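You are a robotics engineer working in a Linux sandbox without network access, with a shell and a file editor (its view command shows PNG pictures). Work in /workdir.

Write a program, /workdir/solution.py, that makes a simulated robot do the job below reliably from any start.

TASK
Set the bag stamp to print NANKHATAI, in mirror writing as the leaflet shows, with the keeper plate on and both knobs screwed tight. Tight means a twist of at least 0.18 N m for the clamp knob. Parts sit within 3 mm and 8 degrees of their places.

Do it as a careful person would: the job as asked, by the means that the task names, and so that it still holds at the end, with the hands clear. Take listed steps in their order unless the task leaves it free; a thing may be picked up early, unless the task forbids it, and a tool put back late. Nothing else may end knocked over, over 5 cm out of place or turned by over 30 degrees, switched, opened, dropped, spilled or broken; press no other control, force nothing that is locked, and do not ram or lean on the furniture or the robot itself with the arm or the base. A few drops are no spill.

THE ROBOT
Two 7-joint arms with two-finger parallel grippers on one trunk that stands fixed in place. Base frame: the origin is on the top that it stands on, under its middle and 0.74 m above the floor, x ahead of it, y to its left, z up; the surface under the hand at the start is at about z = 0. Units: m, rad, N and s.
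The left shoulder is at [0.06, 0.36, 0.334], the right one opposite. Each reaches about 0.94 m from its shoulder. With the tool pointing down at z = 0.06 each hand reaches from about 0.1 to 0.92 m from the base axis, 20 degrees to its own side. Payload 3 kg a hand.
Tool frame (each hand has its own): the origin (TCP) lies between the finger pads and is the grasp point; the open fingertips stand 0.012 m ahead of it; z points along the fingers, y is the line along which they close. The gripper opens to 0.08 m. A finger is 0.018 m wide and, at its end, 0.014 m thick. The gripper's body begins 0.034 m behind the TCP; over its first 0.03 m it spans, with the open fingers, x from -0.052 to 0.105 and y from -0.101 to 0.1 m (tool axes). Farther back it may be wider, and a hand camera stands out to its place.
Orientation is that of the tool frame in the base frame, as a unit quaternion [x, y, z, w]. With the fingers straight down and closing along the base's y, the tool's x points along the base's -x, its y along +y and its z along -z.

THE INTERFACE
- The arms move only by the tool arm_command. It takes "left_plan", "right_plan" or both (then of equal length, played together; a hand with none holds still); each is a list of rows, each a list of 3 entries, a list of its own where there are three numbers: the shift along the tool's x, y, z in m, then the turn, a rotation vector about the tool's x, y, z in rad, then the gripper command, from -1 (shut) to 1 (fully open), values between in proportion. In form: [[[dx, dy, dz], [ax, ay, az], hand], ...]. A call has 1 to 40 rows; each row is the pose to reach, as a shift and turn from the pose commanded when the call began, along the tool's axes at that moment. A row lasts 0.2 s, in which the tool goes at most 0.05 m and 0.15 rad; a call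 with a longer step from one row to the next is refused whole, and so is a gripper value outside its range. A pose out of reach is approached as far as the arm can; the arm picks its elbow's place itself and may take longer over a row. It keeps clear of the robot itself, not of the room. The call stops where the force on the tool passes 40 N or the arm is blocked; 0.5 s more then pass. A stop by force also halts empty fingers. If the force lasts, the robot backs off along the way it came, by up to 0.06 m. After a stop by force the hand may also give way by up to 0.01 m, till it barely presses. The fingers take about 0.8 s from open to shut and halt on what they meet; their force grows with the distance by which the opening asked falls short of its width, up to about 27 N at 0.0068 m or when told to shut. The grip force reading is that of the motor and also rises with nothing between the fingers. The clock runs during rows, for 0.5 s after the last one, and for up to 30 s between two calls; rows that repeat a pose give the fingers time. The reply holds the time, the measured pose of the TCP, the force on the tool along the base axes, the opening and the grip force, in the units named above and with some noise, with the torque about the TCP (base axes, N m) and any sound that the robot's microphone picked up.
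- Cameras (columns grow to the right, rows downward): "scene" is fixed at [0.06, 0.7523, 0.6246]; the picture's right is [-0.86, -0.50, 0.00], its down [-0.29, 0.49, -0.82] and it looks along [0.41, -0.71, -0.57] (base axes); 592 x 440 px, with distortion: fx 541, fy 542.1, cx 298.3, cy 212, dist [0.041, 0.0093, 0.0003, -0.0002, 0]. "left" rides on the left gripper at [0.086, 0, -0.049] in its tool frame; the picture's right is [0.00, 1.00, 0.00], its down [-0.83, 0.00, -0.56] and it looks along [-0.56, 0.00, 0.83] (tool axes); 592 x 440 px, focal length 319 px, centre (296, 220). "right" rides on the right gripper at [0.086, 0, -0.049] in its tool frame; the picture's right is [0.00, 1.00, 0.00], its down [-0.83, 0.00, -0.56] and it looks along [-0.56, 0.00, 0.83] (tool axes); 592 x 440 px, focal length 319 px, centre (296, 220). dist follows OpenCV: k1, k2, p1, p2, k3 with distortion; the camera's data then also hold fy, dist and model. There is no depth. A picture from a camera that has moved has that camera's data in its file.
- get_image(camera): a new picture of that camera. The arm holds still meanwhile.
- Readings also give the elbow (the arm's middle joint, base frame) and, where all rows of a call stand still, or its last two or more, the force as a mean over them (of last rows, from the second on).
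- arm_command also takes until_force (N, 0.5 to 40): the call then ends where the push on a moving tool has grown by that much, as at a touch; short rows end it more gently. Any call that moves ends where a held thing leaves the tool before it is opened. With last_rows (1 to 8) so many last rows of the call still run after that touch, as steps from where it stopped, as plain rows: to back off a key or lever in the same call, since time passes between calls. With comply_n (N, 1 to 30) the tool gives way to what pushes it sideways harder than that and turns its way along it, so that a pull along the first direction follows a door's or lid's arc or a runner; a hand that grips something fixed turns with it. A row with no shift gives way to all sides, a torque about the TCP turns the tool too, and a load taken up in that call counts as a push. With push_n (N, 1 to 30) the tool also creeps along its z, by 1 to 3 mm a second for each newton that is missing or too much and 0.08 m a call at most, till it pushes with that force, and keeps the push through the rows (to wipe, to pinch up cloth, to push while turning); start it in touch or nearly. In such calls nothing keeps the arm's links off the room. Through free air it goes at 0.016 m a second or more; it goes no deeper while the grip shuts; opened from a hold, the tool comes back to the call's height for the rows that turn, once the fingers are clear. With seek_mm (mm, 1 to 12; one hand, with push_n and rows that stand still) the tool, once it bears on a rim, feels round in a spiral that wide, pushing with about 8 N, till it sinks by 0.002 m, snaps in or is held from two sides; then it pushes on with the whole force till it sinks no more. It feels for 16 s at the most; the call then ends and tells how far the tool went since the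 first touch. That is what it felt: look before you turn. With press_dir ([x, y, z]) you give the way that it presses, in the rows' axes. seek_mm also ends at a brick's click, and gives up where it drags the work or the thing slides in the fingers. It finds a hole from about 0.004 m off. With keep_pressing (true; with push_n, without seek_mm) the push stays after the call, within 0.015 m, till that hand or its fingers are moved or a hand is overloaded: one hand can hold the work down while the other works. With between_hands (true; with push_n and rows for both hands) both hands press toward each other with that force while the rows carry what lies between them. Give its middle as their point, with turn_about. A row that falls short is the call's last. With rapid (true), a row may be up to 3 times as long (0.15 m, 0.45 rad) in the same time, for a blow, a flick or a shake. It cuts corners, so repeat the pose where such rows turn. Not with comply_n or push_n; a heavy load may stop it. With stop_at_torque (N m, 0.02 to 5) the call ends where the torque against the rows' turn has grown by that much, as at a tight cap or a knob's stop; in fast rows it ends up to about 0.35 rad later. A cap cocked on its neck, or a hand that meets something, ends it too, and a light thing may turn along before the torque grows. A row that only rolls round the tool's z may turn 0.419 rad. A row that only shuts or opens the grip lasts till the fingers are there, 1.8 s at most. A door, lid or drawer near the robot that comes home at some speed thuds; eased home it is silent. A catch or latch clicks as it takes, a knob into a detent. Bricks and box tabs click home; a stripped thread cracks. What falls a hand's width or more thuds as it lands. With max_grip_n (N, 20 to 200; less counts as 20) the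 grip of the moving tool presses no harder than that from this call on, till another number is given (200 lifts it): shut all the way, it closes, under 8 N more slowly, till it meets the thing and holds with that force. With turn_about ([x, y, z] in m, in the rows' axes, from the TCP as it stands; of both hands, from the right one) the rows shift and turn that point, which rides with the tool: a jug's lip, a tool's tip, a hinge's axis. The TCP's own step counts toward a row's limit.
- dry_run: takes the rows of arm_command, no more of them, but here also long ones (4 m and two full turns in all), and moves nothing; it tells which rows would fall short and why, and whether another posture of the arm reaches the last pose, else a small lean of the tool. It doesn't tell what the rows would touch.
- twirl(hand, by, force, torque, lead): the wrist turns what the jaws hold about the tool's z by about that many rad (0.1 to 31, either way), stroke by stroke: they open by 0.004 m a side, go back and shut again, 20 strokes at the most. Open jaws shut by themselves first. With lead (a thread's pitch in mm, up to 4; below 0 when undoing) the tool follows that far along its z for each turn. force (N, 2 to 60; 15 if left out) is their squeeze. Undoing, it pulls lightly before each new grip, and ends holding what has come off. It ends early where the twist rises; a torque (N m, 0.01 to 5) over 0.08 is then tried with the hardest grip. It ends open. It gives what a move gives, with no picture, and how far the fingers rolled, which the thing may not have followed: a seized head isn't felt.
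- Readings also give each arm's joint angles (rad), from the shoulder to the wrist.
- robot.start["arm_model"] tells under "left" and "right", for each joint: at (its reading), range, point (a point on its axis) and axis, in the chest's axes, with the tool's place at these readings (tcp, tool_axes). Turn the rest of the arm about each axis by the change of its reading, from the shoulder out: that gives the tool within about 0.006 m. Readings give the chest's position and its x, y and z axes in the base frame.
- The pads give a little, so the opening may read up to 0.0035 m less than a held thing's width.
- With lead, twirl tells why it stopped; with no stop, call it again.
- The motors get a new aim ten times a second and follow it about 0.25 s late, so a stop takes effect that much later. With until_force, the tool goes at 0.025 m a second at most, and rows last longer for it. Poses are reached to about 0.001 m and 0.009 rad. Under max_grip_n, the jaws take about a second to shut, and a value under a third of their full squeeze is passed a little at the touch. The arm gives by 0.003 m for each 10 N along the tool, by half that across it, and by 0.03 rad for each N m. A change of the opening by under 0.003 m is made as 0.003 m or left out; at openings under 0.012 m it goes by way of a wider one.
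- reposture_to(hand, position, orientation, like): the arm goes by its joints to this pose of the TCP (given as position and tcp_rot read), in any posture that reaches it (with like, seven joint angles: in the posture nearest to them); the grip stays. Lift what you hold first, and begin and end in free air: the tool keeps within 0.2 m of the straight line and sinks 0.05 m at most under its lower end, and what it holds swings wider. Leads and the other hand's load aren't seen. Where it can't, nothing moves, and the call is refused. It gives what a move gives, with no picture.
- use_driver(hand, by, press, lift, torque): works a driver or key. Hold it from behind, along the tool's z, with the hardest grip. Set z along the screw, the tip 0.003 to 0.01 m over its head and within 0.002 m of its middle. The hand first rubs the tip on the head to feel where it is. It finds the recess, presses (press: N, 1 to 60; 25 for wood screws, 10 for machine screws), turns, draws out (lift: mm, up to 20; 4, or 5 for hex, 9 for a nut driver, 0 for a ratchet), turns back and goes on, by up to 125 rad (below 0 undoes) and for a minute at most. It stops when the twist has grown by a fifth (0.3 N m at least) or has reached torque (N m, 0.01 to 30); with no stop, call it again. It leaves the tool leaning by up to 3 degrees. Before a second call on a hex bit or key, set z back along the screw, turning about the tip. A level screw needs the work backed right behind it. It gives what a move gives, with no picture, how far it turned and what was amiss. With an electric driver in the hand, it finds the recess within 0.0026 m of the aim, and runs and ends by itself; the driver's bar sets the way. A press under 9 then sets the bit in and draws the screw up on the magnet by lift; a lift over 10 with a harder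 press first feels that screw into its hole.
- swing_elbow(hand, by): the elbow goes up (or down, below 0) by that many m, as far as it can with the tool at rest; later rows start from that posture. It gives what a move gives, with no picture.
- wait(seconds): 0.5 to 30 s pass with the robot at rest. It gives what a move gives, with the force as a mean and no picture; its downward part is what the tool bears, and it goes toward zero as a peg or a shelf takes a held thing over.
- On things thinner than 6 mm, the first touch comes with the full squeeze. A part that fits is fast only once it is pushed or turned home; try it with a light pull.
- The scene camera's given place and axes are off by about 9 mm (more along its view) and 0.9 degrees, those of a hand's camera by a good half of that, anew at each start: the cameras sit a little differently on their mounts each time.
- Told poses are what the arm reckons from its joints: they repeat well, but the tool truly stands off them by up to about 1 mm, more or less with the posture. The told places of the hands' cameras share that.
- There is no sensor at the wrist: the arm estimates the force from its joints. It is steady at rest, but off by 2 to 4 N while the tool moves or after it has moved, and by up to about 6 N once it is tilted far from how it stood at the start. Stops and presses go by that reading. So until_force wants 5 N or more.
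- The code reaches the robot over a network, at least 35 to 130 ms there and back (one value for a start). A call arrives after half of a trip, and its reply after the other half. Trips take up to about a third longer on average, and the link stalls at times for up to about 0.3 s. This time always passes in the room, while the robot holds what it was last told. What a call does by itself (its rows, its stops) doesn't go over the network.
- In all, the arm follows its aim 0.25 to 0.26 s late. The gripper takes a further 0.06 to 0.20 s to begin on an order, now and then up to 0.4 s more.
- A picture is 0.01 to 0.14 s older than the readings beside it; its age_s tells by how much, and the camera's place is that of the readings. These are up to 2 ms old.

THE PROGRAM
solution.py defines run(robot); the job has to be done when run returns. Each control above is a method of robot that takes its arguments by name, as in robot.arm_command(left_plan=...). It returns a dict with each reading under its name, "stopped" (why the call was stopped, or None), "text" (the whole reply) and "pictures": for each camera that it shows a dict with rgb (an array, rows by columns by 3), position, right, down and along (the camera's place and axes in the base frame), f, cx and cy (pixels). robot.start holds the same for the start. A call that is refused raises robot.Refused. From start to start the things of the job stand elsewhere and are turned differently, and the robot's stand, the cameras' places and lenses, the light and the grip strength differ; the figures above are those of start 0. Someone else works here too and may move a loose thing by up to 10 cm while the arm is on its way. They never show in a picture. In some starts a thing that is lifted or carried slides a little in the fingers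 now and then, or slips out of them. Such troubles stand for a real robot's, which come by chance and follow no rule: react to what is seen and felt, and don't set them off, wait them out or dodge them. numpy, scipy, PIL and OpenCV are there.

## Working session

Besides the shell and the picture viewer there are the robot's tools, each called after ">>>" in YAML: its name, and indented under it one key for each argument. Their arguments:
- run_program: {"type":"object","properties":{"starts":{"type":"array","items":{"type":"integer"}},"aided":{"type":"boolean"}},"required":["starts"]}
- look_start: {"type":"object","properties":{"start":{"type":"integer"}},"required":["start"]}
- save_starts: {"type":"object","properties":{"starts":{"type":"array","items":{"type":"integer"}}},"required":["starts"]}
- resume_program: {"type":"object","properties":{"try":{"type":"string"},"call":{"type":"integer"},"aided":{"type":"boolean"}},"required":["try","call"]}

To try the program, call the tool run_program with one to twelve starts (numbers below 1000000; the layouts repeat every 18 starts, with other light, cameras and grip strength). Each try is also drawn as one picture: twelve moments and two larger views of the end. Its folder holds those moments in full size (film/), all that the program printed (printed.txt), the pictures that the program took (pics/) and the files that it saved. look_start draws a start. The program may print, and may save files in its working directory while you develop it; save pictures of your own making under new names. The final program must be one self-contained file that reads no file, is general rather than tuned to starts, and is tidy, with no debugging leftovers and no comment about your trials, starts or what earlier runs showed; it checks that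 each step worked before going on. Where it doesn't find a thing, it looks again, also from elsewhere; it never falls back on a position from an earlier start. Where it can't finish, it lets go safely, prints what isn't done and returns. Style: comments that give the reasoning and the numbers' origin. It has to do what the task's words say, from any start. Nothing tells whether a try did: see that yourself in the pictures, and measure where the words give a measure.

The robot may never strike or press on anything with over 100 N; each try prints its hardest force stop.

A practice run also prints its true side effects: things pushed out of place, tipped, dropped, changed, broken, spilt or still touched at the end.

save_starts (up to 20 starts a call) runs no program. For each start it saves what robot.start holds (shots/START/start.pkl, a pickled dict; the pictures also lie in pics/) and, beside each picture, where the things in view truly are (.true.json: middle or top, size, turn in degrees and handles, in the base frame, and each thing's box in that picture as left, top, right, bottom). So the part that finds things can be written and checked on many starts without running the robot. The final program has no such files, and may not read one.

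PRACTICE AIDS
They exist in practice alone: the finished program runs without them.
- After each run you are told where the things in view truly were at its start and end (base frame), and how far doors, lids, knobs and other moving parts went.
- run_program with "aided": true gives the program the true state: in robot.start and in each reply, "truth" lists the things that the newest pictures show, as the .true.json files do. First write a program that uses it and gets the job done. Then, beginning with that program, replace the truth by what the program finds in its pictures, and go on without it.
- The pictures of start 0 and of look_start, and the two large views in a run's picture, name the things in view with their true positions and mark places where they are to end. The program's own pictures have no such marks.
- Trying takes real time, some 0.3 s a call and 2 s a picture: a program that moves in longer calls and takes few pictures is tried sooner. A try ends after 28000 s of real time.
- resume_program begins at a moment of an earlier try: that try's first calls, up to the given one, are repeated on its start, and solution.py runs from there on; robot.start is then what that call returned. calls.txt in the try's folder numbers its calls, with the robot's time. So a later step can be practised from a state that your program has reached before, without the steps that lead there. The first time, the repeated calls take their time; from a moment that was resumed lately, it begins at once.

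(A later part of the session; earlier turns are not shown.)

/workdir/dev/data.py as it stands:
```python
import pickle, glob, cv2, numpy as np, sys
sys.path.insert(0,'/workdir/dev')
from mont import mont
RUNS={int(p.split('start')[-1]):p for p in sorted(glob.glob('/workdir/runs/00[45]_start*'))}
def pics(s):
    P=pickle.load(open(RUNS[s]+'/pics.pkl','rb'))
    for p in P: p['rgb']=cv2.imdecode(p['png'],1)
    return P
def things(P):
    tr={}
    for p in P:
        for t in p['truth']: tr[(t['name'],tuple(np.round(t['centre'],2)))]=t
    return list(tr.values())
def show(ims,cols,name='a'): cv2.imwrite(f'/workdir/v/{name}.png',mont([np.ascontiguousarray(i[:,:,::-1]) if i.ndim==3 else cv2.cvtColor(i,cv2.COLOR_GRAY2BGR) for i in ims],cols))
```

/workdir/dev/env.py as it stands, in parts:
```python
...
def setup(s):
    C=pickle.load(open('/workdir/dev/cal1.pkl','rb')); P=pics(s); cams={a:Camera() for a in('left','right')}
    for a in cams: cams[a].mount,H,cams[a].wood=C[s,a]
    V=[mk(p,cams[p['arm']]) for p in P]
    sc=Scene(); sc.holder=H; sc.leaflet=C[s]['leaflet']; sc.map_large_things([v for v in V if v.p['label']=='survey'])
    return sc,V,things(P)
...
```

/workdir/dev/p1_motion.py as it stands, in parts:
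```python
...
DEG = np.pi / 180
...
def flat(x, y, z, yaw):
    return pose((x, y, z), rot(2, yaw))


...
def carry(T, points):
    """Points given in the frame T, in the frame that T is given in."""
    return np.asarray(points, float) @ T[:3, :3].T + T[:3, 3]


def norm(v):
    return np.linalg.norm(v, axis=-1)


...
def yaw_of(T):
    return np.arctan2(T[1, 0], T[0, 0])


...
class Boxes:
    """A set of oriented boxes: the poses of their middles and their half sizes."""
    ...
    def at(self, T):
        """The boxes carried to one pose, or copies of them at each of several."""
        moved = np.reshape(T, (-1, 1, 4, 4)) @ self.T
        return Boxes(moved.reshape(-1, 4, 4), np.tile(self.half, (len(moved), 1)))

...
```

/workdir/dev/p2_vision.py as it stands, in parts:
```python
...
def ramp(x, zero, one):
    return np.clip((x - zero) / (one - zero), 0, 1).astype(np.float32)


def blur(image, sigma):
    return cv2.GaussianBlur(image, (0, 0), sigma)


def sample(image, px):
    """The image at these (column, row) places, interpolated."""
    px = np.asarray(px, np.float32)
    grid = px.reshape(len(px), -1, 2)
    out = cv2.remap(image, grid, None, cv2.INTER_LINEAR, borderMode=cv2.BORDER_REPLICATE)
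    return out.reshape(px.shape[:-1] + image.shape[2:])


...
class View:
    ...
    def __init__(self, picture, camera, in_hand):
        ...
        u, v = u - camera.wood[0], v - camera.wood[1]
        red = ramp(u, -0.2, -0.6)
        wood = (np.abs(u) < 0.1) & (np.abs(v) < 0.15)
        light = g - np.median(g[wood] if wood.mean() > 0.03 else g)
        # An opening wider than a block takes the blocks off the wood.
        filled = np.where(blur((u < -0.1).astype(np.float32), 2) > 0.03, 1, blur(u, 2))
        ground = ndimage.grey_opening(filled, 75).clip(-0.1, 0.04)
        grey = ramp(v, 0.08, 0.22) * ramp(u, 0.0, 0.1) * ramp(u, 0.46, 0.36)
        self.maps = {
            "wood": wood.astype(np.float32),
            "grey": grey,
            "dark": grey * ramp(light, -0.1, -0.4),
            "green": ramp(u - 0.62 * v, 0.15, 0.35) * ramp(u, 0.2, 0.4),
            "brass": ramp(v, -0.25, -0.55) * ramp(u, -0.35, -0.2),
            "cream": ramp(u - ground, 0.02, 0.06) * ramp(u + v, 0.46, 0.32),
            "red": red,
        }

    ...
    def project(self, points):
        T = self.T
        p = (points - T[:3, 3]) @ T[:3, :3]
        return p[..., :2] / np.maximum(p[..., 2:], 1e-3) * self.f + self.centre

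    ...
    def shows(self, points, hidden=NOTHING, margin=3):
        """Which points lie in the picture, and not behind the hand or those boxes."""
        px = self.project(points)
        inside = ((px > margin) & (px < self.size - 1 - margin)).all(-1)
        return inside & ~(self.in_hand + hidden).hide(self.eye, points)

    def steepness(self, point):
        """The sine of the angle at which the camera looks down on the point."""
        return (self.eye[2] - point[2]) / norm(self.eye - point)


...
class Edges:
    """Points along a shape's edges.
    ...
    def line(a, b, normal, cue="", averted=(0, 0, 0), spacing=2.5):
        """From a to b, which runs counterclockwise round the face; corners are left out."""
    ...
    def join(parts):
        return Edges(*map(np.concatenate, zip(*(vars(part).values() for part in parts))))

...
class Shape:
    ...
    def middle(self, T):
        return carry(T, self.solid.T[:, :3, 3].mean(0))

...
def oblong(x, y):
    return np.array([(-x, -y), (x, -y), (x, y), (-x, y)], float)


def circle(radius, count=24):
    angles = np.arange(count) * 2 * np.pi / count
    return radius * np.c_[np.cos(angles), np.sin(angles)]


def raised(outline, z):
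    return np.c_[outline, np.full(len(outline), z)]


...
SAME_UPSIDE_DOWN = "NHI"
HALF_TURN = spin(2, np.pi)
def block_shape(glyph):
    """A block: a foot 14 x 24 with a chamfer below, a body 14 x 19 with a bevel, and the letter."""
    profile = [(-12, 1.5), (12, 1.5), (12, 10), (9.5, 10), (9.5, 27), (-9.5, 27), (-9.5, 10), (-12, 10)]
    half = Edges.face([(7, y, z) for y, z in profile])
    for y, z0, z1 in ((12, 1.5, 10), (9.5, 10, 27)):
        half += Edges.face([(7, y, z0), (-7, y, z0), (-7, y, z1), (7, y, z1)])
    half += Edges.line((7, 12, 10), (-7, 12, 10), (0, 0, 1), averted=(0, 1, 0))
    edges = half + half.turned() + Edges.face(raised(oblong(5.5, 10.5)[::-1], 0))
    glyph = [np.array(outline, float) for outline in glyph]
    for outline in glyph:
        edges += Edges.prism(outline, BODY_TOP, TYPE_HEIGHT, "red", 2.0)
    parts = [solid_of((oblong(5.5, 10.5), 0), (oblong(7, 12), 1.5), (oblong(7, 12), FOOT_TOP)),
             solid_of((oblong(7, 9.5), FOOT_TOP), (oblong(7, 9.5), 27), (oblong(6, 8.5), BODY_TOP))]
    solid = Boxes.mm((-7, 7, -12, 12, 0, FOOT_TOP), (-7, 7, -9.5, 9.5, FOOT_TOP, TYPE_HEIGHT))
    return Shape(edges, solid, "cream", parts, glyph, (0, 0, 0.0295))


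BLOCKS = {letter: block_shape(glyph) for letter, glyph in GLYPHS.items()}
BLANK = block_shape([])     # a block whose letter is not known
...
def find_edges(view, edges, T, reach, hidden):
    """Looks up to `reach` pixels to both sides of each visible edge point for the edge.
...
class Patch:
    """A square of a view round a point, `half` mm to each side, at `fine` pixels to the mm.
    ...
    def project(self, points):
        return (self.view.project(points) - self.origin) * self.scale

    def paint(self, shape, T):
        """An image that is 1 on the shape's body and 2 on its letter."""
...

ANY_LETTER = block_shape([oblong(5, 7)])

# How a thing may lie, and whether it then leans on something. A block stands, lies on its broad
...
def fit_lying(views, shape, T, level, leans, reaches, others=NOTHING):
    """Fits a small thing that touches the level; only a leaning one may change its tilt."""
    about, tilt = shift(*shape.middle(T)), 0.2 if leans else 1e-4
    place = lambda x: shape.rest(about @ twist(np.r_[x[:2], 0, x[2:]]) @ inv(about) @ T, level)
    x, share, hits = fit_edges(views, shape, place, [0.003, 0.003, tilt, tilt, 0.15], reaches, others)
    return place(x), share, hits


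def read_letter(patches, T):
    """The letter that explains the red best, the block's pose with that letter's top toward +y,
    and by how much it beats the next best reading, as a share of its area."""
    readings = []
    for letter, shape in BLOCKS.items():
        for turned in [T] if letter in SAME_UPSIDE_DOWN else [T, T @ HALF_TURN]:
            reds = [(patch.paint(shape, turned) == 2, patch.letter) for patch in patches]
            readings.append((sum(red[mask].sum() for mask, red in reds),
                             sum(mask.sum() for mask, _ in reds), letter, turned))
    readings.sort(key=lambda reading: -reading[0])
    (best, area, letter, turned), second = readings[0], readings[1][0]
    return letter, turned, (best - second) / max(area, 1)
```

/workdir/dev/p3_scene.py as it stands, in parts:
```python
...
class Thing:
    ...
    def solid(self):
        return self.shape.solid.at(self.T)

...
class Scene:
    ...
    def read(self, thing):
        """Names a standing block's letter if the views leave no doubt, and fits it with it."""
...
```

```bash
cd /workdir && export OMP_NUM_THREADS=1 && cat > dev/t17.py <<'EOF'
exec(open('/workdir/dev/env.py').read())
ims=[]
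for s,names in ((5,'et'),(0,'he'),(9,'e')):
    sc,V,tr=setup(s)
    for t in tr:
        if 'block' in t['name'] and t['tilt']<5 and t['name'][7] in names:
            T=flat(*t['centre'][:2],t['foot_top_z'][0],t['yaw']*DEG); mid=BLANK.middle(T)
            vs=sorted([v for v in V if v.p['label'] in('board','survey','block') and v.shows(mid[None],margin=20)[0] and v.steepness(mid)>.6],key=lambda v:norm(v.eye-mid))[:5]
            sh=BLOCKS[t['name'][7].upper()]
            T2,share,hits=fit_lying(vs,sh,T,T[2,3],False,[3,2,2])
            print(s,t['name'],(T2-T)[:3,3]*1e3,(yaw_of(T2)-yaw_of(T))/DEG,share,[v.p['label'] for v in vs])
            for v in vs:
                p=Patch(v,mid,'cream',24,5)
                px=p.origin+np.stack(np.meshgrid(*[np.arange(p.size)]*2),-1)/p.scale
                im=np.uint8(np.clip(sample(v.rgb,px)*1.5,0,255))
                idx,f,o,n=find_edges(v,sh.edges,T2,2,Boxes(sh.solid.T,sh.solid.half-.001).at(T2))
                for q in p.project(carry(T2,sh.edges.points[idx])): cv2.circle(im,tuple(np.rint(q).astype(int)),1,(0,255,255),-1)
                ims.append(im)
show(ims,5)
EOF
python3 dev/t17.py
```

```text
5 letter t block [0.49 0.34 0.  ] -1.1348355303219493 0.4899328859060403 ['block', 'block', 'block', 'board', 'board']
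5 letter e block [-0.24 -0.21  0.  ] -0.7375972127271448 0.6288416075650118 ['block', 'block', 'block', 'board', 'board']
0 letter h block [-0.59 -0.18  0.  ] 0.8189976960087166 0.7146596858638743 ['block', 'block', 'block', 'block', 'board']
0 letter e block [0.02 0.26 0.  ] 0.47635423158901663 0.5552884615384616 ['block', 'block', 'block', 'block', 'block']
9 letter e block [-0.11 -0.88  0.  ] 0.41353246587746845 0.6527093596059114 ['block', 'block', 'block', 'block', 'board']
```

View /workdir/v/a.png

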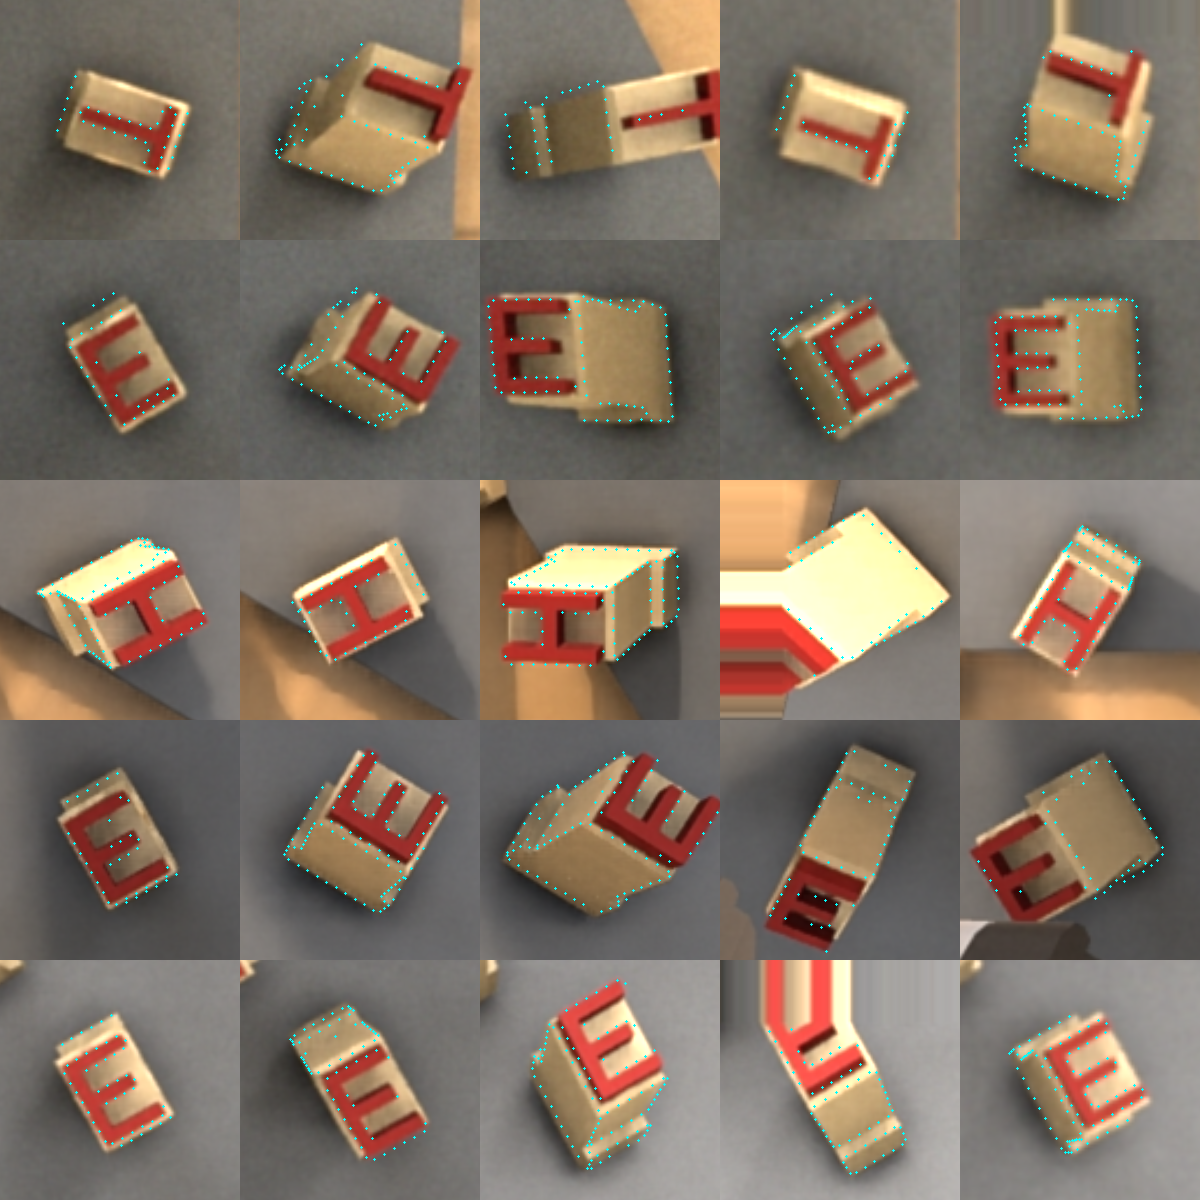

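```bash
cd /workdir && export OMP_NUM_THREADS=1 && cp dev/p2_vision.py dev/p2_old.py && cp dev/p3_scene.py dev/p3_old.py && python3 - <<'EOF'
import re
s=open('dev/p2_vision.py').read()
def rep(a,b):
    global s
    assert s.count(a)==1,(s.count(a),a)
    s=s.replace(a,b)
rep('''        self.maps = {
            "wood": wood.astype(np.float32),
            "grey": grey,
''','''        # Where red and cream blend, and where a block's side mirrors the wood in front of
        # something grey, the ratios are those of wood; both count as cream.
        cream = np.maximum.reduce([ramp(u - ground, 0.02, 0.06) * ramp(u + v, 0.46, 0.32),
                                   ndimage.grey_closing(blur(grey, 1), 61) - grey,
                                   ndimage.grey_dilation(red, 5) * ramp(u + v, 0.3, 0.15)])
        self.maps = {
            "grey": grey,
''')
rep('''            "cream": ramp(u - ground, 0.02, 0.06) * ramp(u + v, 0.46, 0.32),
''','''            "cream": cream * (1 - red),
''')
rep('''    half += Edges.line((7, 12, 10), (-7, 12, 10), (0, 0, 1), averted=(0, 1, 0))
''','''    for a, b, wall in (((7, 12, 10), (-7, 12, 10), (0, 1, 0)), ((7, 9.5, 27), (-7, 9.5, 27), (0, 1, 0)),
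                       ((7, -9.5, 27), (7, 9.5, 27), (1, 0, 0))):
        half += Edges.line(a, b, (0, 0, 1), averted=wall)
''')
i=s.index('def read_letter(')
s=s[:i]+'''def read_letter(views, T):
    """The letter whose outline correlates best with the red on a block, and the block's pose with
    that letter's top toward +y; also that correlation and its lead over the next best reading.

    Pictures disagree by up to a millimetre, so each may shift by that much.
    """
    readings = [(letter, turned) for letter in BLOCKS
                for turned in ([T] if letter in SAME_UPSIDE_DOWN else [T, T @ HALF_TURN])]
    scores = np.zeros(len(readings))
    for view in views:
        patch = Patch(view, carry(T, BLANK.mark), "cream", 18, 3)
        field = (patch.paint(LETTER_FIELD, T) == 2) & (patch.seen > 0)
        if field.sum() < 100:
            continue
        drawn = [blur((patch.paint(BLOCKS[letter], turned) == 2).astype(np.float32), patch.scale)[field]
                 for letter, turned in readings]
        shown = [np.roll(patch.letter, step, (0, 1))[field]
                 for step in itertools.product(range(-4, 5), repeat=2)]
        drawn, shown = (a - a.mean(1, keepdims=True) for a in map(np.array, (drawn, shown)))
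        scores += (drawn @ shown.T / (np.outer(norm(drawn), norm(shown)) + 1e-6)).max(1) / len(views)
    second, best = np.argsort(scores)[-2:]
    return *readings[best], scores[best], scores[best] - scores[second]
'''
rep('''ANY_LETTER = block_shape([oblong(5, 7)])
''','''ANY_LETTER, LETTER_FIELD = block_shape([oblong(5, 7)]), block_shape([oblong(6.5, 8.5)])
''')
open('dev/p2_vision.py','w').write(s)
EOF
cat > dev/t16.py <<'EOF'
exec(open('/workdir/dev/env.py').read())
for s in [int(a) for a in sys.argv[1:]] or RUNS:
    sc,V,tr=setup(s); out=[]
    for t in tr:
        if 'block' in t['name'] and t['tilt']<5:
            T=flat(*t['centre'][:2],t['foot_top_z'][0],t['yaw']*DEG); mid=BLANK.middle(T)
            vs=sorted([v for v in V if v.p['label'] in('board','survey') and v.shows(mid[None],margin=20)[0] and v.steepness(mid)>.6],key=lambda v:norm(v.eye-mid))[:3]
            T=fit_lying(vs,BLANK,T,T[2,3],False,[3,2])[0]
            l,T2,c,m=read_letter(vs,T)
            out.append(f"{t['name'][7]}{l}{'' if T2 is T else '!'} {c:.2f} {m:.2f}")
    print(s,' | '.join(out))
EOF
python3 dev/t16.py
```

```text
0 nN 0.93 0.20 | kK 0.92 0.39 | hH 0.86 0.24 | tT 0.87 0.21 | iI 0.84 0.21 | eE 0.87 0.27 | lL 0.91 0.31
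12 aA 0.93 0.40 | aA 0.94 0.40 | aA 0.94 0.39 | iI 0.88 0.23 | eE 0.88 0.26 | lL 0.90 0.28
15 nN 0.84 0.22 | aA 0.91 0.39 | aA 0.89 0.31 | iI 0.80 0.17 | eE 0.86 0.20 | lL 0.88 0.28
2 nN 0.90 0.23 | aA 0.93 0.34 | nN 0.90 0.17 | kK 0.89 0.31 | hH 0.89 0.20 | aA 0.92 0.31 | tT 0.88 0.20 | iI 0.85 0.18 | lL 0.86 0.27 | eE 0.87 0.19
5 nN 0.85 0.11 | aA 0.93 0.26 | nN 0.87 0.21 | hH 0.86 0.21 | aA 0.88 0.39 | tT 0.82 0.16 | aA 0.93 0.40 | iI 0.80 0.18 | eE 0.85 0.18 | lL 0.88 0.29
6 nN 0.93 0.21 | kK 0.92 0.43 | aA 0.95 0.34 | aA 0.95 0.36 | eE 0.91 0.26 | lL 0.93 0.27
7 nN 0.88 0.19 | aA 0.92 0.31 | kK 0.87 0.34 | hH 0.88 0.17 | aA 0.93 0.33 | tT 0.86 0.10 | aA 0.91 0.33 | iI 0.82 0.20 | eE 0.85 0.24 | lL 0.88 0.29
8 nN 0.87 0.17 | aA 0.87 0.31 | nN 0.85 0.25 | kK 0.84 0.33 | hH 0.85 0.20 | aA 0.85 0.33 | tT 0.79 0.15 | eE 0.84 0.28 | lL 0.86 0.21
9 nN 0.91 0.20 | kK 0.90 0.44 | aA 0.93 0.39 | tT 0.88 0.20 | aA 0.60 0.23 | iI 0.88 0.20 | eE 0.88 0.28 | lL 0.90 0.25
```

```bash
cd /workdir && export OMP_NUM_THREADS=1 && cat > dev/t18.py <<'EOF'
exec(open('/workdir/dev/env.py').read())
ims=[]
for s in [int(a) for a in sys.argv[1:]] or RUNS:
    sc,V,tr=setup(s)
    v=[v for v in V if v.p['label']=='survey'][0]; im=v.p['rgb'].copy()
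    for T,h in zip(sc.cloth.T,sc.cloth.half):
        c=carry(T,raised(oblong(*h[:2]),0)); cv2.polylines(im,[np.int32(v.project(c))],True,(0,255,0),1)
    ims.append(im[:,:400] if v.project(sc.cloth.T[0,:3,3])[0]<296 else im[:,192:])
    print(s,[(t['name'],t['centre'],t.get('size')) for t in tr if 'towel' in t['name'] or 'cloth' in t['name']])
show(ims,3)
EOF
python3 dev/t18.py
```

```text
0 [('red towel', [0.47, -0.584, 0.021], None)]
12 [('red towel', [0.47, -0.584, 0.021], None)]
15 [('red towel', [0.47, -0.484, 0.021], None)]
2 [('red towel', [0.47, -0.434, 0.021], None)]
5 [('red towel', [0.42, -0.484, 0.021], None)]
6 [('red towel', [0.47, -0.484, 0.021], None)]
7 [('red towel', [0.47, -0.584, 0.021], None)]
8 [('red towel', [0.47, -0.684, 0.021], None)]
9 [('red towel', [0.42, -0.484, 0.021], None)]
```

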